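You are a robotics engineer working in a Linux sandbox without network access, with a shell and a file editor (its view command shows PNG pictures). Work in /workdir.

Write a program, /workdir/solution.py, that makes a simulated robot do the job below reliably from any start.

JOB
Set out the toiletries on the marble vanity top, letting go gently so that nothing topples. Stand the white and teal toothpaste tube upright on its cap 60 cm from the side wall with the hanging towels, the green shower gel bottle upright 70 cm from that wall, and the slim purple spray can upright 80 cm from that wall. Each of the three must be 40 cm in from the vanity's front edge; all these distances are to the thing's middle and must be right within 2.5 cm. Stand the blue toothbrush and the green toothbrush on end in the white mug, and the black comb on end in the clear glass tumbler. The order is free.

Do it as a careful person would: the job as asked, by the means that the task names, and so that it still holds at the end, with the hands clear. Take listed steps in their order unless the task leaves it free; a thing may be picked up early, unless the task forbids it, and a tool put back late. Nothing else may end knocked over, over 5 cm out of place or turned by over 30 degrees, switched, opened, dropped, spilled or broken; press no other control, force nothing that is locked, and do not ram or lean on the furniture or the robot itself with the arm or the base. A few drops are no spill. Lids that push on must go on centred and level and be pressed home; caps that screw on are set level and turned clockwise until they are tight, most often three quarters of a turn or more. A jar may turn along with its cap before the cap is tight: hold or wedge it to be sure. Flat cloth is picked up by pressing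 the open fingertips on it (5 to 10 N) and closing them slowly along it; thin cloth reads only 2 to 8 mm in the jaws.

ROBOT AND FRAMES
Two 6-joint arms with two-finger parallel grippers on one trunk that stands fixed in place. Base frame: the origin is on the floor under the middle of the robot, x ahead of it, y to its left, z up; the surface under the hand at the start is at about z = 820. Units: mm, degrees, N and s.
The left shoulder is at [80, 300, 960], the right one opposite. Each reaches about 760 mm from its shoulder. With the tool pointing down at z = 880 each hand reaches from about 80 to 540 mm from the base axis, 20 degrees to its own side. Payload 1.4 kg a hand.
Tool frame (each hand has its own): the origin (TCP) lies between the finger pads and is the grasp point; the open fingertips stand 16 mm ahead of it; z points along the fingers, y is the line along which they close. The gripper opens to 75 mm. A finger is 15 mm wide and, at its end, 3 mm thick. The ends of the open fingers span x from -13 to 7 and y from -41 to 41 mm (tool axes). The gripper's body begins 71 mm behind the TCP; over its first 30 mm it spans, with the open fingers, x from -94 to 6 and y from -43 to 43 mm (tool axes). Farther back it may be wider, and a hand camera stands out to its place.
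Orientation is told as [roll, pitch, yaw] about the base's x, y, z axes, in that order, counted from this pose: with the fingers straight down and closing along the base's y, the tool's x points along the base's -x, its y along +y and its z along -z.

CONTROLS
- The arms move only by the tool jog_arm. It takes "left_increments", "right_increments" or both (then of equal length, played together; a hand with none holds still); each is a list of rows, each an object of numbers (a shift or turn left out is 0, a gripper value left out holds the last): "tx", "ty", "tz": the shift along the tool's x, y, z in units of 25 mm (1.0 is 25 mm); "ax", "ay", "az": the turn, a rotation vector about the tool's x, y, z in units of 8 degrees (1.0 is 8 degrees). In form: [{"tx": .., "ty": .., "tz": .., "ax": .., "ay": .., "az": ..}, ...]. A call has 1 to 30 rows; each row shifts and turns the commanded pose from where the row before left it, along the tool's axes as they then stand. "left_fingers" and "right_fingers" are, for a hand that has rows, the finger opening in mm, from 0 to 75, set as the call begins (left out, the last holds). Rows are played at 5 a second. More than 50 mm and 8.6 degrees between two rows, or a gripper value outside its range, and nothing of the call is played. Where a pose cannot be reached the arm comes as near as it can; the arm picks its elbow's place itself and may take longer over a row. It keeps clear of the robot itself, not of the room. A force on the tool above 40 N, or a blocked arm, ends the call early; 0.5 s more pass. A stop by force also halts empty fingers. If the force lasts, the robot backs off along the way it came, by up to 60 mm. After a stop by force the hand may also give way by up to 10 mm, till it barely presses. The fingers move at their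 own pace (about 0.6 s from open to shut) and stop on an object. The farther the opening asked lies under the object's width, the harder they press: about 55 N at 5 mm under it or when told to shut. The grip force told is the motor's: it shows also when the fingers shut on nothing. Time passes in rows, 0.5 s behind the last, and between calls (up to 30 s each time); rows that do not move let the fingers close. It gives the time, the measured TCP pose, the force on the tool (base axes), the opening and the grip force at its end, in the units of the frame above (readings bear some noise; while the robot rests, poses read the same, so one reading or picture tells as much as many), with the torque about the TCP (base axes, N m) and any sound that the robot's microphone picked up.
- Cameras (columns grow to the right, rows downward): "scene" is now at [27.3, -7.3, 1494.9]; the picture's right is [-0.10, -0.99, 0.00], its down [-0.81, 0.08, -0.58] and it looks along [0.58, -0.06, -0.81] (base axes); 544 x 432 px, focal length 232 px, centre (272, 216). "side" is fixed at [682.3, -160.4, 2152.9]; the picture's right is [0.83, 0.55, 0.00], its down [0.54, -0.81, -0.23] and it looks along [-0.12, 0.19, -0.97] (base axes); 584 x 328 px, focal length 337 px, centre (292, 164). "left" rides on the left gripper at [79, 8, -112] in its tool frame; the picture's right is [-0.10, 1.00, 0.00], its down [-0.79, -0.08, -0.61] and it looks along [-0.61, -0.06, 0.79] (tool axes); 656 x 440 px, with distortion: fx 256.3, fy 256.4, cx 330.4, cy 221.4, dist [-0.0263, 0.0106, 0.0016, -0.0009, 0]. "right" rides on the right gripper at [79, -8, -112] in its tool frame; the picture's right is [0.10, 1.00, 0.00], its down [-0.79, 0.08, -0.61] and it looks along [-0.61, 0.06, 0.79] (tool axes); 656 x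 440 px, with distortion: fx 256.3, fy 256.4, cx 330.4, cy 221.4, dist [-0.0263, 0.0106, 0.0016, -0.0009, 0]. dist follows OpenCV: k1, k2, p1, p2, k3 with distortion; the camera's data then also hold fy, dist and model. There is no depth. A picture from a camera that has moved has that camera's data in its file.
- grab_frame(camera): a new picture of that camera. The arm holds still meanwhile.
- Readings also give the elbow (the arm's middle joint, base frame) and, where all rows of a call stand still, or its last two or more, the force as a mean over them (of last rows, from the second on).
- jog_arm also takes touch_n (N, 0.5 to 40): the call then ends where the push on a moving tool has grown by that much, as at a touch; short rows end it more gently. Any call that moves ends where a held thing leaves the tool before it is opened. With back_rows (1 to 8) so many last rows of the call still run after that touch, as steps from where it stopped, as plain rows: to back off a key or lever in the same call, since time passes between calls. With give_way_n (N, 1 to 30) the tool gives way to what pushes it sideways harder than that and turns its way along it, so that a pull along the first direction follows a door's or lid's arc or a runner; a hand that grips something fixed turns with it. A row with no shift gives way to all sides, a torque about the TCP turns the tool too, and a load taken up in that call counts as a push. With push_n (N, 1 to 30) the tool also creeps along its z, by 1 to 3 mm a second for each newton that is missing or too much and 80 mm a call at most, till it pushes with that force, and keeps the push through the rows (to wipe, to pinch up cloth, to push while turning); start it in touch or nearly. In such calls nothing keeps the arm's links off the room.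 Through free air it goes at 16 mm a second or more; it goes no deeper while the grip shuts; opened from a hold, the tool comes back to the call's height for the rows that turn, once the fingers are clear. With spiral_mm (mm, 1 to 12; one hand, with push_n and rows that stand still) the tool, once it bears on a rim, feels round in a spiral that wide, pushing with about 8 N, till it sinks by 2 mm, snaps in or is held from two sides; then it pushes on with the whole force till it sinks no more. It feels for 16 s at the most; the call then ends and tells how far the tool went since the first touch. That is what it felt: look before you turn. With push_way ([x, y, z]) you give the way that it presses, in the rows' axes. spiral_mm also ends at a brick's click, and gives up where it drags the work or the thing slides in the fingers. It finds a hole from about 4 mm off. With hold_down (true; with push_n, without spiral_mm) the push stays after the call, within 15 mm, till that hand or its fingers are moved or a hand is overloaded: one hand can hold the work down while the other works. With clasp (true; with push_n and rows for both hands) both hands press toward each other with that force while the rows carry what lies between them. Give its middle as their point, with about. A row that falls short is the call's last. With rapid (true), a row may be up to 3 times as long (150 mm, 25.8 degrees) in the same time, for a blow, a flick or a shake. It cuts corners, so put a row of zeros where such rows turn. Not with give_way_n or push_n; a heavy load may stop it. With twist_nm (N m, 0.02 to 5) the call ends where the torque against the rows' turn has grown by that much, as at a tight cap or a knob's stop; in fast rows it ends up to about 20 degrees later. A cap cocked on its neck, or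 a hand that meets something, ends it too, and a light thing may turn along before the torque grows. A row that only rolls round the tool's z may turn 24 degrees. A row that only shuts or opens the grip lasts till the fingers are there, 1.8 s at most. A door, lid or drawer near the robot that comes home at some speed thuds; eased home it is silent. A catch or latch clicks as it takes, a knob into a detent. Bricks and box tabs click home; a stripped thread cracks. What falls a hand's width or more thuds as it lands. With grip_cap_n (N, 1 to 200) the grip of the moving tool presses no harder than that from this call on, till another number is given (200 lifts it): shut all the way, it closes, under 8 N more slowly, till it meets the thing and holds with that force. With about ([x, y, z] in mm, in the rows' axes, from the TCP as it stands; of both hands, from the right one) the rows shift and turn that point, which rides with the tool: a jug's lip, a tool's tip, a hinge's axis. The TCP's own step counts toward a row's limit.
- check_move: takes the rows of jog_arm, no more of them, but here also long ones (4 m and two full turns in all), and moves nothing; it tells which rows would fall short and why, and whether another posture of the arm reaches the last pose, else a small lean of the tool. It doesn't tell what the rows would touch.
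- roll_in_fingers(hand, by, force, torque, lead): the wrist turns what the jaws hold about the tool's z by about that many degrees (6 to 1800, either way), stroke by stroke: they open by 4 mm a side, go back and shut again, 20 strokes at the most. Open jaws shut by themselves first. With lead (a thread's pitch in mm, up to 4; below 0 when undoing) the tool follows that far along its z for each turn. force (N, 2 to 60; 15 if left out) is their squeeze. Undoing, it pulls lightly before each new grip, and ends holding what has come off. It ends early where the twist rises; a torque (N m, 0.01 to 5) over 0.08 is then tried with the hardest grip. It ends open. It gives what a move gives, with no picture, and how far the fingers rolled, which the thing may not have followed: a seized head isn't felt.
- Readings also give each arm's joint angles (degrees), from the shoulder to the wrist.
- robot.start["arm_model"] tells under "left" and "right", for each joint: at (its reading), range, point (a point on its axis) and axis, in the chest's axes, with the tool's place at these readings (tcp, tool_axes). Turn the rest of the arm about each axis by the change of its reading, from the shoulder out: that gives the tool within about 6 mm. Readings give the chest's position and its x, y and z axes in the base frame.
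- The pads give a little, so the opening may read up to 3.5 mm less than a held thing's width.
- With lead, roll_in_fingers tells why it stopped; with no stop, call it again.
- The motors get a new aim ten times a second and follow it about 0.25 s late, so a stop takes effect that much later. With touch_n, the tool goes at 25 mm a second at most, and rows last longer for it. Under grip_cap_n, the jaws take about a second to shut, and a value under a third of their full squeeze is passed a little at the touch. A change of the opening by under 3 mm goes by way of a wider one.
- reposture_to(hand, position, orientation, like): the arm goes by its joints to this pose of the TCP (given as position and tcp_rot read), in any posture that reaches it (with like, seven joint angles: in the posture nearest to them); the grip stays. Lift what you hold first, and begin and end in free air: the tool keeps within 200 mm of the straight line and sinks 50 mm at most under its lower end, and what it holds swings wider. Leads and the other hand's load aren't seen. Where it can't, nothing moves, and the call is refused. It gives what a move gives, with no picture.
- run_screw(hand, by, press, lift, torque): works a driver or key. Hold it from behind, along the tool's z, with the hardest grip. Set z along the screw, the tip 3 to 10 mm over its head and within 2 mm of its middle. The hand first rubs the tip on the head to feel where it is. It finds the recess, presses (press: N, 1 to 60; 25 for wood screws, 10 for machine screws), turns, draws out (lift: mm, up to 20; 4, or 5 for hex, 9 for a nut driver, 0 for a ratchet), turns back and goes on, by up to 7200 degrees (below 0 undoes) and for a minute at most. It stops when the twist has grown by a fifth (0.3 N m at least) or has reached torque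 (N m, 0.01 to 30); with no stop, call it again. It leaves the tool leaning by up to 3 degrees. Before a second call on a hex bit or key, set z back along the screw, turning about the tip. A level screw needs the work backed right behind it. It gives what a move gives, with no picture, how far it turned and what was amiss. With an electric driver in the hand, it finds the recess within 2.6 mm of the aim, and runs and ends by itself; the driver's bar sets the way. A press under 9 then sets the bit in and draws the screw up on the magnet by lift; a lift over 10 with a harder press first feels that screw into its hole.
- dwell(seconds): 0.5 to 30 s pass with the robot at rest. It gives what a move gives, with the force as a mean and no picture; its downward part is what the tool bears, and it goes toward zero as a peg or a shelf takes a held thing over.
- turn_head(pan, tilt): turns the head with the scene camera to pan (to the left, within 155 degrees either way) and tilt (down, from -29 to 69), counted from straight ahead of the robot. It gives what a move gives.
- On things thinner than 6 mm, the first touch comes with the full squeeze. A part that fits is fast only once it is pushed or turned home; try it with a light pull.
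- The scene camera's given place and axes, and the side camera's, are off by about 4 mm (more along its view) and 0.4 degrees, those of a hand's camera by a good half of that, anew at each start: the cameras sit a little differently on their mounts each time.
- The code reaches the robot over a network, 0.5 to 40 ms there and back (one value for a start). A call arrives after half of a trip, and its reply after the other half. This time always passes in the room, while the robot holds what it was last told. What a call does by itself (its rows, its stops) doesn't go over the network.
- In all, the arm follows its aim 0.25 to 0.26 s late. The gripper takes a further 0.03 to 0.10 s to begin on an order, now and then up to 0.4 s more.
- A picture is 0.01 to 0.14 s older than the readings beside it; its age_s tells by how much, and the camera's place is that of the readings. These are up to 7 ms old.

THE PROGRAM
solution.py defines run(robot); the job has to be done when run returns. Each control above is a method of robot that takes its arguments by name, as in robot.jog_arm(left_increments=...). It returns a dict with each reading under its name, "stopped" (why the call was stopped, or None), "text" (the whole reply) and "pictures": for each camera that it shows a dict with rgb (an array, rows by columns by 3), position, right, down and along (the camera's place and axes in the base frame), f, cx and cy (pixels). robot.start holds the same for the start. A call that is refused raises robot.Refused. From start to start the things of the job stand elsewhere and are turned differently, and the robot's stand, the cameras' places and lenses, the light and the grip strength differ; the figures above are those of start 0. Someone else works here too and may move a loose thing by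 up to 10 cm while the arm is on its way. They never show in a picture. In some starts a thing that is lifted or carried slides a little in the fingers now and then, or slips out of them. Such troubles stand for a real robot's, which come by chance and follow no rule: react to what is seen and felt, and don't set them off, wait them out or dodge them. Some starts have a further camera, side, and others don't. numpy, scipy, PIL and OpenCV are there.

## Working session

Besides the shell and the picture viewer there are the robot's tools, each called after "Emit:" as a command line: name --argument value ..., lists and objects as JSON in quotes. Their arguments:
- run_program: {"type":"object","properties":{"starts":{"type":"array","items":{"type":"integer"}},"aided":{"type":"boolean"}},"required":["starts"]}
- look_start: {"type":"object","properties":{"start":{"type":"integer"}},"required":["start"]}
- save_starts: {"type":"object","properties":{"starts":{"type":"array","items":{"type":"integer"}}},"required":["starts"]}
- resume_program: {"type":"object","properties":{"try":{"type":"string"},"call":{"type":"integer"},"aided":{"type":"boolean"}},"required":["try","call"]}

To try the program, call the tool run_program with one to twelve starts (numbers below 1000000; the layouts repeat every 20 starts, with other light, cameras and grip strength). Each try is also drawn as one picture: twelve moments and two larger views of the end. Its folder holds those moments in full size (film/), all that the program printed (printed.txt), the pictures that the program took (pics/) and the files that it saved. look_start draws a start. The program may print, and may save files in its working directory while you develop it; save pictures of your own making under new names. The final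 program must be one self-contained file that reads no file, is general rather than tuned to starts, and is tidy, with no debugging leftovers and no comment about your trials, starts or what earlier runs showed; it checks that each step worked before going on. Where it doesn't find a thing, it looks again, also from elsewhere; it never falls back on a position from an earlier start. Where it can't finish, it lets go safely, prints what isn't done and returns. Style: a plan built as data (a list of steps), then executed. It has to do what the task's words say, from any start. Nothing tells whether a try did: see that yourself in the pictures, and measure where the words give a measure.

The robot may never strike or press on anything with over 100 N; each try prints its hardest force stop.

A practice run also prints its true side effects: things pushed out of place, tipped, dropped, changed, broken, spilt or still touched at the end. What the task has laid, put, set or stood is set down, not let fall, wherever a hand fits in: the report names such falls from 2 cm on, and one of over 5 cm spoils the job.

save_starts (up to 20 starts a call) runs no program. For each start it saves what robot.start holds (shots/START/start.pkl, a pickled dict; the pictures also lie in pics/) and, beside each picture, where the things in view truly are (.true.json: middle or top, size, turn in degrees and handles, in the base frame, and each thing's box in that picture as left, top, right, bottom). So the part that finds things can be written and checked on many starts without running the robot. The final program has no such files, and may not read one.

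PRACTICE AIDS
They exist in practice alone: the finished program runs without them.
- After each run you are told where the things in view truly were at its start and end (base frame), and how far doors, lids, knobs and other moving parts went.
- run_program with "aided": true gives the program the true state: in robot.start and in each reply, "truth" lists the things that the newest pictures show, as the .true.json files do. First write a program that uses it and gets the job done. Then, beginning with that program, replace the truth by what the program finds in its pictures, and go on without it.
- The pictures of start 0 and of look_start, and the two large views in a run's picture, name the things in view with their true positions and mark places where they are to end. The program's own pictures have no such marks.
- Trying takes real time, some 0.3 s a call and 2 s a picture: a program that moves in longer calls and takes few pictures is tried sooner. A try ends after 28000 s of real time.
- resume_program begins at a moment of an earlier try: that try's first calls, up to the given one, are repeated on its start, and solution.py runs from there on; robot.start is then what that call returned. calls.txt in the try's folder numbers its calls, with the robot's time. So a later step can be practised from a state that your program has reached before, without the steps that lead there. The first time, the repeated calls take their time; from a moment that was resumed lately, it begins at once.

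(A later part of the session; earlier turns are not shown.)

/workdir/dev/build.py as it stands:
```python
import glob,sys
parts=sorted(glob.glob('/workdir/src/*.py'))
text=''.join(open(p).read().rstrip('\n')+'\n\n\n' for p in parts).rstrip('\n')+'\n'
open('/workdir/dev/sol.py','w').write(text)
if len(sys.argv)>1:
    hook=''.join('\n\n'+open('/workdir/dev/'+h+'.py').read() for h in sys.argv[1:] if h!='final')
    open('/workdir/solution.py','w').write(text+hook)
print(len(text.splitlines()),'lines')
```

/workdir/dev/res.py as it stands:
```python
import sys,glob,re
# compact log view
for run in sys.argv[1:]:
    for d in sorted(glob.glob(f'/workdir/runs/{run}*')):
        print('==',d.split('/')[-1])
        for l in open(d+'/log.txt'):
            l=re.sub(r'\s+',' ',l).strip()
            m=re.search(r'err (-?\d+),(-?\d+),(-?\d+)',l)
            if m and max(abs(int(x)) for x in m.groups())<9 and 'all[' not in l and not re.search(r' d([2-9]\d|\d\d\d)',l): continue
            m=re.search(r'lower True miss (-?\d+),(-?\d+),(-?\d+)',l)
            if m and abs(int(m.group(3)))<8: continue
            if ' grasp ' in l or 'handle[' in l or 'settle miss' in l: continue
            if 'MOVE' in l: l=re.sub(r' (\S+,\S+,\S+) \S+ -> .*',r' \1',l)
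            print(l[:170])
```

Emit:
run_program --starts '[106,110,112,113,114,115]' --aided true

```text
start 106: the program ran to its end; ended at 574 s after 474 calls; force stops 0; side effects: none; picture: runs/020_start106/film.png
truly, at the start (base frame, mm): shower gel bottle middle [678.0, 548.0, 908.0], turned 0.0 degrees; vanity top top [830.0, 530.0, 820.0], turned -90.0 degrees; hair spray can middle [586.0, 370.0, 897.0], turned -81.0 degrees; toothpaste tube middle [388.0, 403.0, 902.0], turned -29.0 degrees; toothbrush middle [533.0, 268.0, 828.0], turned 18.0 degrees; mug middle [512.0, 101.0, 867.0], turned 13.0 degrees; toothbrush middle [400.0, 258.0, 828.0], turned -90.0 degrees; comb middle [400.0, 38.0, 822.0], turned -90.0 degrees; tumbler middle [519.0, -74.0, 866.0], turned 151.0 degrees; right vanity drawer middle [466.0, -228.0, 732.0], slid to 0.0 (shut 0.0, open 300.0); left vanity drawer middle [468.0, 760.0, 733.0], slid to 0.0 (shut 0.0, open 220.0); middle vanity drawer middle [467.0, 310.0, 733.0], slid to 0.0 (shut 0.0, open 300.0); nail brush middle [650.0, 688.0, 837.0], turned -90.0 degrees; lid middle [586.0, 370.0, 964.0], turned -81.0 degrees
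truly, at the end (base frame, mm): shower gel bottle middle [758.0, 305.0, 908.0], turned 7.0 degrees; vanity top top [830.0, 530.0, 820.0], turned -90.0 degrees; hair spray can middle [759.0, 202.0, 897.0], turned -119.0 degrees; toothpaste tube middle [754.0, 403.0, 902.0], turned 11.0 degrees; toothbrush middle [474.0, 78.0, 918.0], turned -113.0 degrees; mug middle [512.0, 101.0, 867.0], turned 13.0 degrees; toothbrush middle [484.0, 75.0, 909.0], turned -140.0 degrees; comb middle [539.0, -88.0, 906.0], turned -35.0 degrees; tumbler middle [519.0, -74.0, 866.0], turned 151.0 degrees; middle vanity drawer middle [467.0, 310.0, 733.0], slid to 0.0 (shut 0.0, open 300.0); right vanity drawer middle [466.0, -228.0, 732.0], slid to 0.0 (shut 0.0, open 300.0)
truly, parts that move: right vanity drawer slides from 0 (shut) to 300 (open) mm: 0 at the start, 0 to 0 on the way, 0 at the end; left vanity drawer slides from 0 (shut) to 220 (open) mm: 0 at the start, 0 to 0 on the way, 0 at the end; middle vanity drawer slides from 0 (shut) to 300 (open) mm: 0 at the start, 0 to 0 on the way, 0 at the end; door lever turns from 0 (shut) to 35 (open) degrees: -0 at the start, -0 to -0 on the way, -0 at the end; light switch turns from -5 (shut) to 5 (open) degrees: 5 at the start, 5 to 5 on the way, 5 at the end; fan switch turns from -5 (shut) to 5 (open) degrees: -5 at the start, -5 to -5 on the way, -5 at the end; latch bolt slides from 0 (shut) to 14 (open) mm: -0 at the start, -0 to -0 on the way, -0 at the end; shower gel bottle flip lid turns from 0 (shut) to 150 (open) degrees: -0 at the start, -0 to -0 on the way, -0 at the end
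All six things are in their places.

start 110: the program ran to its end; ended at 557 s after 460 calls; force stops 0; side effects: none; picture: runs/020_start110/film.png
truly, at the start (base frame, mm): shower gel bottle middle [555.0, 465.0, 908.0], turned 0.0 degrees; vanity top top [780.0, 480.0, 820.0], turned -90.0 degrees; hair spray can middle [480.0, 228.0, 897.0], turned -150.0 degrees; toothpaste tube middle [501.0, 337.0, 902.0], turned -101.0 degrees; toothbrush middle [420.0, 150.0, 828.0], turned -90.0 degrees; mug middle [485.0, -6.0, 867.0], turned -11.0 degrees; toothbrush middle [350.0, 150.0, 828.0], turned -90.0 degrees; comb middle [324.0, -115.0, 822.0], turned 80.0 degrees; tumbler middle [467.0, -117.0, 866.0], turned -164.0 degrees; right vanity drawer middle [416.0, -278.0, 732.0], slid to 0.0 (shut 0.0, open 300.0); left vanity drawer middle [418.0, 710.0, 733.0], slid to 0.0 (shut 0.0, open 220.0); shower gel bottle flip lid middle [555.0, 465.0, 1000.0], turned to -0.0 degrees (shut 0.0, open 150.0); nail brush middle [600.0, 580.0, 837.0], turned -90.0 degrees; middle vanity drawer middle [417.0, 260.0, 733.0], slid to 0.0 (shut 0.0, open 300.0); lid middle [480.0, 228.0, 964.0], turned -150.0 degrees
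truly, at the end (base frame, mm): shower gel bottle middle [702.0, 251.0, 908.0], turned 6.0 degrees; vanity top top [780.0, 480.0, 820.0], turned -90.0 degrees; hair spray can middle [705.0, 145.0, 897.0], turned -148.0 degrees; toothpaste tube middle [707.0, 349.0, 902.0], turned -176.0 degrees; toothbrush middle [482.0, -27.0, 921.0], turned -28.0 degrees; mug middle [485.0, -6.0, 867.0], turned -10.0 degrees; toothbrush middle [445.0, 13.0, 903.0], turned 148.0 degrees; comb middle [492.0, -114.0, 906.0], turned 5.0 degrees; tumbler middle [468.0, -116.0, 866.0], turned -165.0 degrees; door lever middle [25.0, -619.0, 972.0], turned to -0.0 degrees (shut 0.0, open 35.0); right vanity drawer middle [416.0, -278.0, 732.0], slid to 0.0 (shut 0.0, open 300.0); middle vanity drawer middle [417.0, 260.0, 733.0], slid to 0.0 (shut 0.0, open 300.0)
truly, parts that move: right vanity drawer slides from 0 (shut) to 300 (open) mm: 0 at the start, 0 to 0 on the way, 0 at the end; left vanity drawer slides from 0 (shut) to 220 (open) mm: 0 at the start, 0 to 0 on the way, 0 at the end; shower gel bottle flip lid turns from 0 (shut) to 150 (open) degrees: -0 at the start, -0 to -0 on the way, -0 at the end; middle vanity drawer slides from 0 (shut) to 300 (open) mm: 0 at the start, 0 to 0 on the way, 0 at the end; door lever turns from 0 (shut) to 35 (open) degrees: -0 at the start, -0 to -0 on the way, -0 at the end; light switch turns from -5 (shut) to 5 (open) degrees: 5 at the start, 5 to 5 on the way, 5 at the end; fan switch turns from -5 (shut) to 5 (open) degrees: -5 at the start, -5 to -5 on the way, -5 at the end; tap lever turns from 0 (shut) to 24 (open) degrees: -0 at the start, -0 to -0 on the way, -0 at the end
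All six things are in their places.

start 112: the program ran to its end; ended at 638 s after 511 calls; force stops 0; side effects: none; picture: runs/020_start112/film.png
truly, at the start (base frame, mm): shower gel bottle middle [652.0, 340.0, 908.0], turned 0.0 degrees; vanity top top [830.0, 530.0, 820.0], turned -90.0 degrees; hair spray can middle [535.0, 181.0, 897.0], turned 179.0 degrees; toothpaste tube middle [455.0, 313.0, 902.0], turned -49.0 degrees; toothbrush middle [470.0, 125.0, 828.0], turned -90.0 degrees; mug middle [552.0, 0.0, 867.0], turned 78.0 degrees; toothbrush middle [400.0, 125.0, 828.0], turned -90.0 degrees; comb middle [397.0, -134.0, 822.0], turned 80.0 degrees; tumbler middle [533.0, -267.0, 866.0], turned -94.0 degrees; right vanity drawer middle [466.0, -228.0, 732.0], slid to 0.0 (shut 0.0, open 300.0); middle vanity drawer middle [467.0, 310.0, 733.0], slid to 0.0 (shut 0.0, open 300.0); lid middle [535.0, 181.0, 964.0], turned 179.0 degrees; shower gel bottle flip lid middle [652.0, 340.0, 1000.0], turned to -0.0 degrees (shut 0.0, open 150.0); door lever middle [75.0, -569.0, 972.0], turned to -0.0 degrees (shut 0.0, open 35.0); nail brush middle [650.0, 555.0, 837.0], turned -90.0 degrees
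truly, at the end (base frame, mm): shower gel bottle middle [752.0, 302.0, 908.0], turned 13.0 degrees; vanity top top [830.0, 530.0, 820.0], turned -90.0 degrees; hair spray can middle [755.0, 201.0, 897.0], turned -167.0 degrees; toothpaste tube middle [753.0, 402.0, 902.0], turned 9.0 degrees; toothbrush middle [544.0, -41.0, 911.0], turned -63.0 degrees; mug middle [552.0, 0.0, 867.0], turned 78.0 degrees; toothbrush middle [556.0, -35.0, 908.0], turned -67.0 degrees; comb middle [557.0, -270.0, 906.0], turned -6.0 degrees; tumbler middle [533.0, -267.0, 866.0], turned -94.0 degrees; door lever middle [75.0, -569.0, 972.0], turned to -0.0 degrees (shut 0.0, open 35.0); middle vanity drawer middle [467.0, 310.0, 733.0], slid to 0.0 (shut 0.0, open 300.0); right vanity drawer middle [466.0, -228.0, 732.0], slid to 0.0 (shut 0.0, open 300.0)
truly, parts that move: right vanity drawer slides from 0 (shut) to 300 (open) mm: 0 at the start, 0 to 0 on the way, 0 at the end; middle vanity drawer slides from 0 (shut) to 300 (open) mm: 0 at the start, 0 to 0 on the way, 0 at the end; shower gel bottle flip lid turns from 0 (shut) to 150 (open) degrees: -0 at the start, -0 to -0 on the way, -0 at the end; door lever turns from 0 (shut) to 35 (open) degrees: -0 at the start, -0 to -0 on the way, -0 at the end; light switch turns from -5 (shut) to 5 (open) degrees: 5 at the start, 5 to 5 on the way, 5 at the end; fan switch turns from -5 (shut) to 5 (open) degrees: -5 at the start, -5 to -5 on the way, -5 at the end; left vanity drawer slides from 0 (shut) to 220 (open) mm: 0 at the start, 0 to 0 on the way, 0 at the end; tap lever turns from 0 (shut) to 24 (open) degrees: -0 at the start, -0 to -0 on the way, -0 at the end
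Trouble with the green toothbrush: the green toothbrush is no longer as it was seen.
All six things are in their places.

start 113: the program ran to its end; ended at 601 s after 477 calls; force stops 0; side effects: none; picture: runs/020_start113/film.png
truly, at the start (base frame, mm): shower gel bottle middle [669.0, 527.0, 908.0], turned 0.0 degrees; vanity top top [730.0, 480.0, 820.0], turned -90.0 degrees; hair spray can middle [470.0, 343.0, 897.0], turned -109.0 degrees; toothpaste tube middle [415.0, 488.0, 902.0], turned 178.0 degrees; toothbrush middle [370.0, 308.0, 828.0], turned -90.0 degrees; mug middle [450.0, 153.0, 867.0], turned 75.0 degrees; toothbrush middle [284.0, 329.0, 828.0], turned 93.0 degrees; comb middle [297.0, 107.0, 822.0], turned 56.0 degrees; tumbler middle [474.0, -23.0, 866.0], turned 119.0 degrees; right vanity drawer middle [366.0, -278.0, 732.0], slid to 0.0 (shut 0.0, open 300.0); middle vanity drawer middle [367.0, 260.0, 733.0], slid to 0.0 (shut 0.0, open 300.0); lid middle [470.0, 343.0, 964.0], turned -109.0 degrees; left vanity drawer middle [368.0, 710.0, 733.0], slid to 0.0 (shut 0.0, open 220.0); shower gel bottle flip lid middle [669.0, 527.0, 1000.0], turned to -0.0 degrees (shut 0.0, open 150.0)
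truly, at the end (base frame, mm): shower gel bottle middle [660.0, 239.0, 908.0], turned 0.0 degrees; vanity top top [730.0, 480.0, 820.0], turned -90.0 degrees; hair spray can middle [657.0, 140.0, 897.0], turned -162.0 degrees; toothpaste tube middle [658.0, 343.0, 902.0], turned -176.0 degrees; toothbrush middle [436.0, 117.0, 921.0], turned -73.0 degrees; mug middle [450.0, 153.0, 867.0], turned 75.0 degrees; toothbrush middle [445.0, 106.0, 919.0], turned -79.0 degrees; comb middle [450.0, -21.0, 906.0], turned -6.0 degrees; tumbler middle [474.0, -24.0, 866.0], turned 118.0 degrees; right vanity drawer middle [366.0, -278.0, 732.0], slid to 0.0 (shut 0.0, open 300.0); middle vanity drawer middle [367.0, 260.0, 733.0], slid to 0.0 (shut 0.0, open 300.0); shower gel bottle flip lid middle [660.0, 239.0, 1000.0], turned to -0.0 degrees (shut 0.0, open 150.0)
truly, parts that move: right vanity drawer slides from 0 (shut) to 300 (open) mm: 0 at the start, 0 to 0 on the way, 0 at the end; middle vanity drawer slides from 0 (shut) to 300 (open) mm: 0 at the start, 0 to 0 on the way, 0 at the end; left vanity drawer slides from 0 (shut) to 220 (open) mm: 0 at the start, 0 to 0 on the way, 0 at the end; shower gel bottle flip lid turns from 0 (shut) to 150 (open) degrees: -0 at the start, -0 to -0 on the way, -0 at the end; light switch turns from -5 (shut) to 5 (open) degrees: 5 at the start, 5 to 5 on the way, 5 at the end; fan switch turns from -5 (shut) to 5 (open) degrees: -5 at the start, -5 to -5 on the way, -5 at the end; tap lever turns from 0 (shut) to 24 (open) degrees: -0 at the start, -0 to -0 on the way, -0 at the end; tap temperature collar turns from -45 (shut) to 45 (open) degrees: -0 at the start, -0 to -0 on the way, -0 at the end
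Trouble with the comb: the comb is no longer as it was seen.
All six things are in their places.

start 114: the program ran to its end; ended at 616 s after 517 calls; force stops 0; side effects: none; picture: runs/020_start114/film.png
truly, at the start (base frame, mm): shower gel bottle middle [680.0, 323.0, 908.0], turned 0.0 degrees; vanity top top [830.0, 530.0, 820.0], turned -90.0 degrees; hair spray can middle [523.0, 33.0, 897.0], turned -155.0 degrees; toothpaste tube middle [577.0, 138.0, 902.0], turned -67.0 degrees; toothbrush middle [470.0, -13.0, 828.0], turned -90.0 degrees; mug middle [549.0, -187.0, 867.0], turned -29.0 degrees; toothbrush middle [393.0, 6.0, 828.0], turned 79.0 degrees; comb middle [419.0, -310.0, 822.0], turned -177.0 degrees; tumbler middle [573.0, -316.0, 866.0], turned 72.0 degrees; middle vanity drawer middle [467.0, 310.0, 733.0], slid to 0.0 (shut 0.0, open 300.0); right vanity drawer middle [466.0, -228.0, 732.0], slid to 0.0 (shut 0.0, open 300.0); nail brush middle [650.0, 417.0, 837.0], turned -90.0 degrees; lid middle [523.0, 33.0, 964.0], turned -155.0 degrees; shower gel bottle flip lid middle [680.0, 323.0, 1000.0], turned to -0.0 degrees (shut 0.0, open 150.0); door lever middle [75.0, -569.0, 972.0], turned to -0.0 degrees (shut 0.0, open 35.0)
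truly, at the end (base frame, mm): shower gel bottle middle [754.0, 296.0, 908.0], turned 0.0 degrees; vanity top top [830.0, 530.0, 820.0], turned -90.0 degrees; hair spray can middle [751.0, 193.0, 897.0], turned -102.0 degrees; toothpaste tube middle [759.0, 391.0, 902.0], turned 9.0 degrees; toothbrush middle [549.0, -170.0, 913.0], turned -19.0 degrees; mug middle [549.0, -187.0, 867.0], turned -30.0 degrees; toothbrush middle [554.0, -182.0, 908.0], turned 5.0 degrees; comb middle [549.0, -322.0, 906.0], turned 14.0 degrees; tumbler middle [573.0, -316.0, 866.0], turned 72.0 degrees; door lever middle [75.0, -569.0, 972.0], turned to -0.0 degrees (shut 0.0, open 35.0); middle vanity drawer middle [467.0, 310.0, 733.0], slid to 0.0 (shut 0.0, open 300.0); right vanity drawer middle [466.0, -228.0, 732.0], slid to 0.0 (shut 0.0, open 300.0)
truly, parts that move: middle vanity drawer slides from 0 (shut) to 300 (open) mm: 0 at the start, 0 to 0 on the way, 0 at the end; right vanity drawer slides from 0 (shut) to 300 (open) mm: 0 at the start, 0 to 0 on the way, 0 at the end; shower gel bottle flip lid turns from 0 (shut) to 150 (open) degrees: -0 at the start, -0 to -0 on the way, -0 at the end; door lever turns from 0 (shut) to 35 (open) degrees: -0 at the start, -0 to -0 on the way, -0 at the end; light switch turns from -5 (shut) to 5 (open) degrees: 5 at the start, 5 to 5 on the way, 5 at the end; fan switch turns from -5 (shut) to 5 (open) degrees: -5 at the start, -5 to -5 on the way, -5 at the end; latch bolt slides from 0 (shut) to 14 (open) mm: -0 at the start, -0 to -0 on the way, -0 at the end; left vanity drawer slides from 0 (shut) to 220 (open) mm: 0 at the start, 0 to 0 on the way, 0 at the end
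All six things are in their places.

start 115: the program ran to its end; ended at 614 s after 526 calls; force stops 0; side effects: none; picture: runs/020_start115/film.png
truly, at the start (base frame, mm): shower gel bottle middle [599.0, 318.0, 908.0], turned 0.0 degrees; vanity top top [780.0, 480.0, 820.0], turned -90.0 degrees; hair spray can middle [525.0, 67.0, 897.0], turned 163.0 degrees; toothpaste tube middle [399.0, 394.0, 902.0], turned 11.0 degrees; toothbrush middle [417.0, 138.0, 828.0], turned 128.0 degrees; mug middle [496.0, -83.0, 867.0], turned -9.0 degrees; toothbrush middle [320.0, 120.0, 828.0], turned -90.0 degrees; comb middle [320.0, -100.0, 822.0], turned -90.0 degrees; tumbler middle [418.0, -226.0, 866.0], turned -28.0 degrees; right vanity drawer middle [416.0, -278.0, 732.0], slid to 0.0 (shut 0.0, open 300.0); left vanity drawer middle [418.0, 710.0, 733.0], slid to 0.0 (shut 0.0, open 220.0); nail brush middle [570.0, 550.0, 837.0], turned -90.0 degrees; middle vanity drawer middle [417.0, 260.0, 733.0], slid to 0.0 (shut 0.0, open 300.0); lid middle [525.0, 67.0, 964.0], turned 163.0 degrees; shower gel bottle flip lid middle [599.0, 318.0, 1000.0], turned to -0.0 degrees (shut 0.0, open 150.0)
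truly, at the end (base frame, mm): shower gel bottle middle [702.0, 246.0, 908.0], turned -11.0 degrees; vanity top top [780.0, 480.0, 820.0], turned -90.0 degrees; hair spray can middle [700.0, 143.0, 897.0], turned 180.0 degrees; toothpaste tube middle [701.0, 345.0, 902.0], turned 0.0 degrees; toothbrush middle [494.0, -96.0, 908.0], turned -55.0 degrees; mug middle [496.0, -83.0, 867.0], turned -9.0 degrees; toothbrush middle [492.0, -105.0, 919.0], turned -51.0 degrees; comb middle [444.0, -223.0, 906.0], turned -171.0 degrees; tumbler middle [420.0, -226.0, 866.0], turned -27.0 degrees; right vanity drawer middle [416.0, -278.0, 732.0], slid to 0.0 (shut 0.0, open 300.0); middle vanity drawer middle [417.0, 260.0, 733.0], slid to 0.0 (shut 0.0, open 300.0)
truly, parts that move: right vanity drawer slides from 0 (shut) to 300 (open) mm: 0 at the start, 0 to 0 on the way, 0 at the end; left vanity drawer slides from 0 (shut) to 220 (open) mm: 0 at the start, 0 to 0 on the way, 0 at the end; middle vanity drawer slides from 0 (shut) to 300 (open) mm: 0 at the start, 0 to 0 on the way, 0 at the end; shower gel bottle flip lid turns from 0 (shut) to 150 (open) degrees: -0 at the start, -0 to -0 on the way, -0 at the end; light switch turns from -5 (shut) to 5 (open) degrees: 5 at the start, 5 to 5 on the way, 5 at the end; fan switch turns from -5 (shut) to 5 (open) degrees: -5 at the start, -5 to -5 on the way, -5 at the end; tap lever turns from 0 (shut) to 24 (open) degrees: -0 at the start, -0 to -0 on the way, -0 at the end; door lever turns from 0 (shut) to 35 (open) degrees: -0 at the start, -0 to -0 on the way, -0 at the end
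All six things are in their places.
```

```bash
cd /workdir/dev; python res.py 020 | grep -v "MOVE\|all\[\|END\|cup\[\|All six" | cut -c1-120; python build.py final; cp ../solution.py ../solution_v1.py.bak; rm -rf ../src_bak_020; cp -r ../src ../src_bak_020; grep -n "truth\|open(" ../solution.py
```

```text
== 020_start106
59 #47 room 1,3,-8
504 #412 near[34] mug v2 err 15,-115,0 y-13 q28 s0.5 d112
== 020_start110
59 #47 room -3,-2,-8
== 020_start112
60 #47 room -1,1,-10
389 #300 near[21] green v2 err 0,2,-3 h-1,2,1 q74 s1.1 d89
389 #300 PRINT Trouble with the green toothbrush: the green toothbrush is no longer as it was seen.
463 #354 near[28] mug v3 err -8,-11,0 y-3 q17 s1.6 d8
560 #442 near[36] mug v3 err -9,-11,0 y-3 q21 s1.5 d17
570 #448 near[38] mug v2 err -10,-2,0 y-3 q76 s1.0 d12
581 #457 near[41] mug v3 err -7,-10,0 y-3 q23 s1.4 d8
== 020_start113
59 #47 room -1,-7,-4
303 #215 near[14] comb v2 err 10,19,0 a1 q78 s0.6 d81
303 #215 PRINT Trouble with the comb: the comb is no longer as it was seen.
365 #263 near[18] tumbl v2 err -11,-3,0 q79 s1.0 d6
376 #272 near[20] tumbl v2 NONE None
456 #342 near[25] mug v2 err -9,-2,0 y-5 q80 s1.0 d8
== 020_start114
59 #47 room -1,-6,-6
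174 #118 last[8] tooth v1 err -4,-9,0 y-1 q74 s0.9 lat-4
199 #138 lower True miss 5,2,25 0,-2,0 lag 7,2,29 F -14,-3,1
212 #148 near[9] tooth v2 err 0,-1,0 y0 q73 s1.5 d25
552 #457 near[35] mug v2 err 0,-10,0 y-111 q53 s1.5 d8
== 020_start115
58 #47 room -2,-6,-4
323 #249 grip[18] comb v2 err -2,1,-12 a32 was -2,1,-8 a34
346 #278 lower True miss 4,1,-15 0,-2,0 lag 4,2,16 F -3,0,5
408 #331 near[26] mug v3 err 9,1,0 y-166 q32 s1.6 d15
416 #339 near[28] mug v3 err 10,1,0 y-166 q33 s1.7 d15
566 #476 near[40] mug v2 NONE None
1872 lines
```

Emit:
run_program --starts '[200,202,216,218,219,223]'

```text
start 200: the program ran to its end; ended at 662 s after 581 calls; force stops 0; side effects: none; picture: runs/021_start200/film.png
truly, at the start (base frame, mm): shower gel bottle middle [736.0, 210.0, 908.0], turned 0.0 degrees; vanity top top [880.0, 480.0, 820.0], turned -90.0 degrees; hair spray can middle [620.0, 66.0, 897.0], turned 64.0 degrees; toothpaste tube middle [597.0, 241.0, 902.0], turned 164.0 degrees; toothbrush middle [520.0, 23.0, 828.0], turned -90.0 degrees; mug middle [616.0, -53.0, 867.0], turned 30.0 degrees; toothbrush middle [450.0, 23.0, 828.0], turned -90.0 degrees; comb middle [445.0, -203.0, 822.0], turned 66.0 degrees; tumbler middle [577.0, -358.0, 866.0], turned -27.0 degrees; right vanity drawer middle [516.0, -278.0, 732.0], slid to 0.0 (shut 0.0, open 300.0); middle vanity drawer middle [517.0, 260.0, 733.0], slid to 0.0 (shut 0.0, open 300.0); lid middle [620.0, 66.0, 964.0], turned 64.0 degrees; nail brush middle [700.0, 453.0, 837.0], turned -90.0 degrees; shower gel bottle flip lid middle [736.0, 210.0, 1000.0], turned to -0.0 degrees (shut 0.0, open 150.0)
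truly, at the end (base frame, mm): shower gel bottle middle [805.0, 254.0, 908.0], turned -9.0 degrees; vanity top top [880.0, 480.0, 820.0], turned -90.0 degrees; hair spray can middle [802.0, 155.0, 897.0], turned 75.0 degrees; toothpaste tube middle [806.0, 353.0, 902.0], turned -176.0 degrees; toothbrush middle [624.0, -60.0, 909.0], turned 28.0 degrees; mug middle [616.0, -53.0, 867.0], turned 30.0 degrees; toothbrush middle [617.0, -51.0, 907.0], turned 31.0 degrees; comb middle [600.0, -363.0, 906.0], turned -13.0 degrees; tumbler middle [577.0, -358.0, 866.0], turned -27.0 degrees; middle vanity drawer middle [517.0, 260.0, 733.0], slid to 0.0 (shut 0.0, open 300.0); right vanity drawer middle [516.0, -278.0, 732.0], slid to 0.0 (shut 0.0, open 300.0)
truly, parts that move: right vanity drawer slides from 0 (shut) to 300 (open) mm: 0 at the start, 0 to 0 on the way, 0 at the end; middle vanity drawer slides from 0 (shut) to 300 (open) mm: 0 at the start, 0 to 0 on the way, 0 at the end; shower gel bottle flip lid turns from 0 (shut) to 150 (open) degrees: -0 at the start, -0 to -0 on the way, -0 at the end; door lever turns from 0 (shut) to 35 (open) degrees: -0 at the start, -0 to -0 on the way, -0 at the end; light switch turns from -5 (shut) to 5 (open) degrees: 5 at the start, 5 to 5 on the way, 5 at the end; fan switch turns from -5 (shut) to 5 (open) degrees: -5 at the start, -5 to -5 on the way, -5 at the end; latch bolt slides from 0 (shut) to 14 (open) mm: -0 at the start, -0 to -0 on the way, -0 at the end; left vanity drawer slides from 0 (shut) to 220 (open) mm: 0 at the start, 0 to 0 on the way, 0 at the end
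Trouble with the comb: the comb is no longer as it was seen.
All six things are in their places.

start 202: the program ran to its end; ended at 707 s after 588 calls; force stops 0; side effects: none; picture: runs/021_start202/film.png
truly, at the start (base frame, mm): shower gel bottle middle [664.0, 374.0, 908.0], turned 0.0 degrees; vanity top top [880.0, 480.0, 820.0], turned -90.0 degrees; hair spray can middle [642.0, 201.0, 897.0], turned -147.0 degrees; toothpaste tube middle [482.0, 431.0, 902.0], turned 28.0 degrees; toothbrush middle [533.0, 162.0, 828.0], turned -59.0 degrees; mug middle [613.0, 8.0, 867.0], turned 4.0 degrees; toothbrush middle [450.0, 159.0, 828.0], turned -90.0 degrees; comb middle [443.0, -77.0, 822.0], turned 74.0 degrees; tumbler middle [577.0, -228.0, 866.0], turned -43.0 degrees; right vanity drawer middle [516.0, -278.0, 732.0], slid to 0.0 (shut 0.0, open 300.0); left vanity drawer middle [518.0, 710.0, 733.0], slid to 0.0 (shut 0.0, open 220.0); door lever middle [125.0, -619.0, 972.0], turned to -0.0 degrees (shut 0.0, open 35.0); nail brush middle [700.0, 589.0, 837.0], turned -90.0 degrees
truly, at the end (base frame, mm): shower gel bottle middle [803.0, 253.0, 908.0], turned -2.0 degrees; vanity top top [880.0, 480.0, 820.0], turned -90.0 degrees; hair spray can middle [795.0, 154.0, 897.0], turned -129.0 degrees; toothpaste tube middle [803.0, 353.0, 902.0], turned 5.0 degrees; toothbrush middle [623.0, 9.0, 920.0], turned -27.0 degrees; mug middle [613.0, 8.0, 867.0], turned 4.0 degrees; toothbrush middle [613.0, -3.0, 908.0], turned -11.0 degrees; comb middle [602.0, -227.0, 906.0], turned -3.0 degrees; tumbler middle [578.0, -226.0, 866.0], turned -42.0 degrees; door lever middle [125.0, -619.0, 972.0], turned to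 -0.0 degrees (shut 0.0, open 35.0); light switch middle [389.0, -590.0, 1392.0], turned to 5.0 degrees (shut -5.0, open 5.0); right vanity drawer middle [516.0, -278.0, 732.0], slid to 0.0 (shut 0.0, open 300.0); fan switch middle [427.0, -590.0, 1392.0], turned to -5.0 degrees (shut -5.0, open 5.0); middle vanity drawer middle [517.0, 260.0, 733.0], slid to 0.0 (shut 0.0, open 300.0)
truly, parts that move: right vanity drawer slides from 0 (shut) to 300 (open) mm: 0 at the start, 0 to 0 on the way, 0 at the end; left vanity drawer slides from 0 (shut) to 220 (open) mm: 0 at the start, 0 to 0 on the way, 0 at the end; door lever turns from 0 (shut) to 35 (open) degrees: -0 at the start, -0 to -0 on the way, -0 at the end; full flush button slides from 0 (shut) to 6 (open) mm: -0 at the start, -0 to -0 on the way, -0 at the end; half flush button slides from 0 (shut) to 6 (open) mm: -0 at the start, -0 to -0 on the way, -0 at the end; shower gel bottle flip lid turns from 0 (shut) to 150 (open) degrees: -0 at the start, -0 to -0 on the way, -0 at the end; light switch turns from -5 (shut) to 5 (open) degrees: 5 at the start, 5 to 5 on the way, 5 at the end; fan switch turns from -5 (shut) to 5 (open) degrees: -5 at the start, -5 to -5 on the way, -5 at the end
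Trouble with the comb: the comb meets nothing to stand on.
Not done: comb.

start 216: the program ran to its end; ended at 561 s after 478 calls; force stops 0; side effects: none; picture: runs/021_start216/film.png
truly, at the start (base frame, mm): shower gel bottle middle [672.0, 423.0, 908.0], turned 0.0 degrees; vanity top top [880.0, 480.0, 820.0], turned -90.0 degrees; hair spray can middle [624.0, 246.0, 897.0], turned 48.0 degrees; toothpaste tube middle [601.0, 345.0, 902.0], turned -152.0 degrees; toothbrush middle [520.0, 256.0, 828.0], turned -90.0 degrees; mug middle [617.0, 37.0, 867.0], turned 34.0 degrees; toothbrush middle [450.0, 256.0, 828.0], turned -90.0 degrees; comb middle [419.0, 56.0, 822.0], turned -92.0 degrees; tumbler middle [581.0, -148.0, 866.0], turned -36.0 degrees; right vanity drawer middle [516.0, -278.0, 732.0], slid to 0.0 (shut 0.0, open 300.0); left vanity drawer middle [518.0, 710.0, 733.0], slid to 0.0 (shut 0.0, open 220.0)
truly, at the end (base frame, mm): shower gel bottle middle [805.0, 252.0, 908.0], turned 5.0 degrees; vanity top top [880.0, 480.0, 820.0], turned -90.0 degrees; hair spray can middle [806.0, 153.0, 897.0], turned 29.0 degrees; toothpaste tube middle [809.0, 354.0, 902.0], turned -161.0 degrees; toothbrush middle [578.0, 16.0, 912.0], turned -113.0 degrees; mug middle [617.0, 37.0, 867.0], turned 33.0 degrees; toothbrush middle [587.0, 5.0, 904.0], turned -121.0 degrees; comb middle [603.0, -160.0, 906.0], turned -24.0 degrees; tumbler middle [581.0, -149.0, 866.0], turned -34.0 degrees; latch bolt middle [210.0, -619.0, 972.0], slid to -0.0 (shut 0.0, open 14.0); middle vanity drawer middle [517.0, 260.0, 733.0], slid to 0.0 (shut 0.0, open 300.0); right vanity drawer middle [516.0, -278.0, 732.0], slid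 to 0.0 (shut 0.0, open 300.0)
truly, parts that move: right vanity drawer slides from 0 (shut) to 300 (open) mm: 0 at the start, 0 to 0 on the way, 0 at the end; left vanity drawer slides from 0 (shut) to 220 (open) mm: 0 at the start, 0 to 0 on the way, 0 at the end; full flush button slides from 0 (shut) to 6 (open) mm: -0 at the start, -0 to -0 on the way, -0 at the end; half flush button slides from 0 (shut) to 6 (open) mm: -0 at the start, -0 to -0 on the way, -0 at the end; middle vanity drawer slides from 0 (shut) to 300 (open) mm: 0 at the start, 0 to 0 on the way, 0 at the end; door lever turns from 0 (shut) to 35 (open) degrees: -0 at the start, -0 to -0 on the way, -0 at the end; light switch turns from -5 (shut) to 5 (open) degrees: 5 at the start, 5 to 5 on the way, 5 at the end; fan switch turns from -5 (shut) to 5 (open) degrees: -5 at the start, -5 to -5 on the way, -5 at the end
All six things are in their places.

start 218: the program ran to its end; ended at 587 s after 496 calls; force stops 0; side effects: none; picture: runs/021_start218/film.png
truly, at the start (base frame, mm): shower gel bottle middle [653.0, 197.0, 908.0], turned 0.0 degrees; vanity top top [830.0, 530.0, 820.0], turned -90.0 degrees; hair spray can middle [548.0, 42.0, 897.0], turned 132.0 degrees; toothpaste tube middle [493.0, 272.0, 902.0], turned 70.0 degrees; toothbrush middle [470.0, 64.0, 828.0], turned -90.0 degrees; mug middle [535.0, -137.0, 867.0], turned 58.0 degrees; toothbrush middle [400.0, 64.0, 828.0], turned -90.0 degrees; comb middle [384.0, -160.0, 822.0], turned -99.0 degrees; tumbler middle [539.0, -324.0, 866.0], turned 154.0 degrees; right vanity drawer middle [466.0, -228.0, 732.0], slid to 0.0 (shut 0.0, open 300.0); middle vanity drawer middle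 [467.0, 310.0, 733.0], slid to 0.0 (shut 0.0, open 300.0); lid middle [548.0, 42.0, 964.0], turned 132.0 degrees; shower gel bottle flip lid middle [653.0, 197.0, 1000.0], turned to -0.0 degrees (shut 0.0, open 150.0); nail brush middle [650.0, 494.0, 837.0], turned -90.0 degrees; door lever middle [75.0, -569.0, 972.0], turned to -0.0 degrees (shut 0.0, open 35.0)
truly, at the end (base frame, mm): shower gel bottle middle [755.0, 302.0, 908.0], turned -3.0 degrees; vanity top top [830.0, 530.0, 820.0], turned -90.0 degrees; hair spray can middle [757.0, 200.0, 897.0], turned 160.0 degrees; toothpaste tube middle [765.0, 400.0, 902.0], turned 7.0 degrees; toothbrush middle [527.0, -180.0, 921.0], turned -57.0 degrees; mug middle [535.0, -137.0, 867.0], turned 58.0 degrees; toothbrush middle [533.0, -172.0, 908.0], turned -75.0 degrees; comb middle [564.0, -318.0, 906.0], turned -165.0 degrees; tumbler middle [541.0, -325.0, 866.0], turned 155.0 degrees; door lever middle [75.0, -569.0, 972.0], turned to -0.0 degrees (shut 0.0, open 35.0); middle vanity drawer middle [467.0, 310.0, 733.0], slid to 0.0 (shut 0.0, open 300.0); right vanity drawer middle [466.0, -228.0, 732.0], slid to 0.0 (shut 0.0, open 300.0)
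truly, parts that move: right vanity drawer slides from 0 (shut) to 300 (open) mm: 0 at the start, 0 to 0 on the way, 0 at the end; middle vanity drawer slides from 0 (shut) to 300 (open) mm: 0 at the start, 0 to 0 on the way, 0 at the end; shower gel bottle flip lid turns from 0 (shut) to 150 (open) degrees: -0 at the start, -0 to -0 on the way, -0 at the end; door lever turns from 0 (shut) to 35 (open) degrees: -0 at the start, -0 to -0 on the way, -0 at the end; light switch turns from -5 (shut) to 5 (open) degrees: 5 at the start, 5 to 5 on the way, 5 at the end; fan switch turns from -5 (shut) to 5 (open) degrees: -5 at the start, -5 to -5 on the way, -5 at the end; left vanity drawer slides from 0 (shut) to 220 (open) mm: 0 at the start, 0 to 0 on the way, 0 at the end; spray trigger turns from 0 (shut) to 24 (open) degrees: -0 at the start, -0 to -0 on the way, -0 at the end
All six things are in their places.

start 219: the program ran to its end; ended at 563 s after 478 calls; force stops 0; side effects: none; picture: runs/021_start219/film.png
truly, at the start (base frame, mm): shower gel bottle middle [678.0, 171.0, 908.0], turned 0.0 degrees; vanity top top [830.0, 530.0, 820.0], turned -90.0 degrees; hair spray can middle [551.0, -19.0, 897.0], turned 92.0 degrees; toothpaste tube middle [580.0, 100.0, 902.0], turned 19.0 degrees; toothbrush middle [470.0, 3.0, 828.0], turned -90.0 degrees; mug middle [500.0, -185.0, 867.0], turned 143.0 degrees; toothbrush middle [400.0, 3.0, 828.0], turned -90.0 degrees; comb middle [378.0, -287.0, 822.0], turned -84.0 degrees; tumbler middle [572.0, -387.0, 866.0], turned -132.0 degrees; middle vanity drawer middle [467.0, 310.0, 733.0], slid to 0.0 (shut 0.0, open 300.0); right vanity drawer middle [466.0, -228.0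, 732.0], slid to 0.0 (shut 0.0, open 300.0); nail brush middle [650.0, 433.0, 837.0], turned -90.0 degrees; shower gel bottle flip lid middle [678.0, 171.0, 1000.0], turned to -0.0 degrees (shut 0.0, open 150.0); lid middle [551.0, -19.0, 964.0], turned 92.0 degrees; door lever middle [75.0, -569.0, 972.0], turned to -0.0 degrees (shut 0.0, open 35.0)
truly, at the end (base frame, mm): shower gel bottle middle [748.0, 295.0, 908.0], turned 1.0 degrees; vanity top top [830.0, 530.0, 820.0], turned -90.0 degrees; hair spray can middle [748.0, 195.0, 897.0], turned 91.0 degrees; toothpaste tube middle [749.0, 394.0, 902.0], turned 89.0 degrees; toothbrush middle [527.0, -221.0, 920.0], turned -61.0 degrees; mug middle [500.0, -185.0, 867.0], turned 143.0 degrees; toothbrush middle [531.0, -209.0, 908.0], turned -54.0 degrees; comb middle [593.0, -400.0, 906.0], turned -32.0 degrees; tumbler middle [572.0, -387.0, 866.0], turned -132.0 degrees; door lever middle [75.0, -569.0, 972.0], turned to -0.0 degrees (shut 0.0, open 35.0); light switch middle [339.0, -540.0, 1392.0], turned to 5.0 degrees (shut -5.0, open 5.0); fan switch middle [377.0, -540.0, 1392.0], turned to -5.0 degrees (shut -5.0, open 5.0); middle vanity drawer middle [467.0, 310.0, 733.0], slid to 0.0 (shut 0.0, open 300.0); right vanity drawer middle [466.0, -228.0, 732.0], slid to 0.0 (shut 0.0, open 300.0)
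truly, parts that move: middle vanity drawer slides from 0 (shut) to 300 (open) mm: 0 at the start, 0 to 0 on the way, 0 at the end; right vanity drawer slides from 0 (shut) to 300 (open) mm: 0 at the start, 0 to 0 on the way, 0 at the end; shower gel bottle flip lid turns from 0 (shut) to 150 (open) degrees: -0 at the start, -0 to -0 on the way, -0 at the end; door lever turns from 0 (shut) to 35 (open) degrees: -0 at the start, -0 to -0 on the way, -0 at the end; light switch turns from -5 (shut) to 5 (open) degrees: 5 at the start, 5 to 5 on the way, 5 at the end; fan switch turns from -5 (shut) to 5 (open) degrees: -5 at the start, -5 to -5 on the way, -5 at the end; latch bolt slides from 0 (shut) to 14 (open) mm: -0 at the start, -0 to -0 on the way, -0 at the end; left vanity drawer slides from 0 (shut) to 220 (open) mm: 0 at the start, 0 to 0 on the way, 0 at the end
All six things are in their places.

start 223: the program ran to its end; ended at 802 s after 681 calls; force stops 0; side effects: none; picture: runs/021_start223/film.png
truly, at the start (base frame, mm): shower gel bottle middle [689.0, 267.0, 908.0], turned 0.0 degrees; vanity top top [830.0, 530.0, 820.0], turned -90.0 degrees; hair spray can middle [545.0, 73.0, 897.0], turned 14.0 degrees; toothpaste tube middle [585.0, 198.0, 902.0], turned -159.0 degrees; toothbrush middle [470.0, 55.0, 828.0], turned -90.0 degrees; mug middle [523.0, -188.0, 867.0], turned -137.0 degrees; toothbrush middle [400.0, 55.0, 828.0], turned -90.0 degrees; comb middle [373.0, -144.0, 822.0], turned -81.0 degrees; tumbler middle [526.0, -333.0, 866.0], turned 64.0 degrees; middle vanity drawer middle [467.0, 310.0, 733.0], slid to 0.0 (shut 0.0, open 300.0); right vanity drawer middle [466.0, -228.0, 732.0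], slid to 0.0 (shut 0.0, open 300.0); lid middle [545.0, 73.0, 964.0], turned 14.0 degrees; shower gel bottle flip lid middle [689.0, 267.0, 1000.0], turned to -0.0 degrees (shut 0.0, open 150.0); nail brush middle [650.0, 485.0, 837.0], turned -90.0 degrees; door lever middle [75.0, -569.0, 972.0], turned to -0.0 degrees (shut 0.0, open 35.0)
truly, at the end (base frame, mm): shower gel bottle middle [748.0, 303.0, 908.0], turned 6.0 degrees; vanity top top [830.0, 530.0, 820.0], turned -90.0 degrees; hair spray can middle [758.0, 202.0, 897.0], turned 36.0 degrees; toothpaste tube middle [755.0, 399.0, 902.0], turned -171.0 degrees; toothbrush middle [561.0, -163.0, 921.0], turned 23.0 degrees; mug middle [523.0, -188.0, 867.0], turned -137.0 degrees; toothbrush middle [564.0, -178.0, 921.0], turned 5.0 degrees; comb middle [550.0, -332.0, 906.0], turned -177.0 degrees; tumbler middle [526.0, -333.0, 866.0], turned 64.0 degrees; door lever middle [75.0, -569.0, 972.0], turned to -0.0 degrees (shut 0.0, open 35.0); middle vanity drawer middle [467.0, 310.0, 733.0], slid to 0.0 (shut 0.0, open 300.0); right vanity drawer middle [466.0, -228.0, 732.0], slid to 0.0 (shut 0.0, open 300.0)
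truly, parts that move: middle vanity drawer slides from 0 (shut) to 300 (open) mm: 0 at the start, 0 to 0 on the way, 0 at the end; right vanity drawer slides from 0 (shut) to 300 (open) mm: 0 at the start, 0 to 0 on the way, 0 at the end; shower gel bottle flip lid turns from 0 (shut) to 150 (open) degrees: -0 at the start, -0 to -0 on the way, -0 at the end; door lever turns from 0 (shut) to 35 (open) degrees: -0 at the start, -0 to -0 on the way, -0 at the end; light switch turns from -5 (shut) to 5 (open) degrees: 5 at the start, 5 to 5 on the way, 5 at the end; fan switch turns from -5 (shut) to 5 (open) degrees: -5 at the start, -5 to -5 on the way, -5 at the end; latch bolt slides from 0 (shut) to 14 (open) mm: -0 at the start, -0 to -0 on the way, -0 at the end; left vanity drawer slides from 0 (shut) to 220 (open) mm: 0 at the start, 0 to 0 on the way, 0 at the end
Trouble with the shower gel: the left hand does not rise.
Trouble with the shower gel: the left hand does not rise.
Trouble with the comb: the comb is no longer as it was seen.
All six things are in their places.
```

```bash
cd /workdir; ls; ls runs | tail -20; wc -l src/*.py solution.py; cat runs/021_start202/printed.txt; echo ---; cat runs/021_start223/printed.txt
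```

```text
dev
pics
runs
shots
solution.py
solution_v1.py.bak
src
src_bak_010
src_bak_020
start0
017_start87
018_start81
018_start84
018_start85
018_start88
018_start89
018_start91
019_start97
020_start106
020_start110
020_start112
020_start113
020_start114
020_start115
021_start200
021_start202
021_start216
021_start218
021_start219
021_start223
   215 src/a_head.py
   257 src/b_arm.py
   146 src/c_view.py
    86 src/d_calib.py
   170 src/e_world.py
   369 src/f_fit.py
    31 src/f_z_eyes.py
   226 src/g_plan.py
   362 src/h_work.py
  1872 solution.py
  3734 total
Trouble with the comb: the comb meets nothing to stand on.
Not done: comb.
---
Trouble with the shower gel: the left hand does not rise.
Trouble with the shower gel: the left hand does not rise.
Trouble with the comb: the comb is no longer as it was seen.
All six things are in their places.
```

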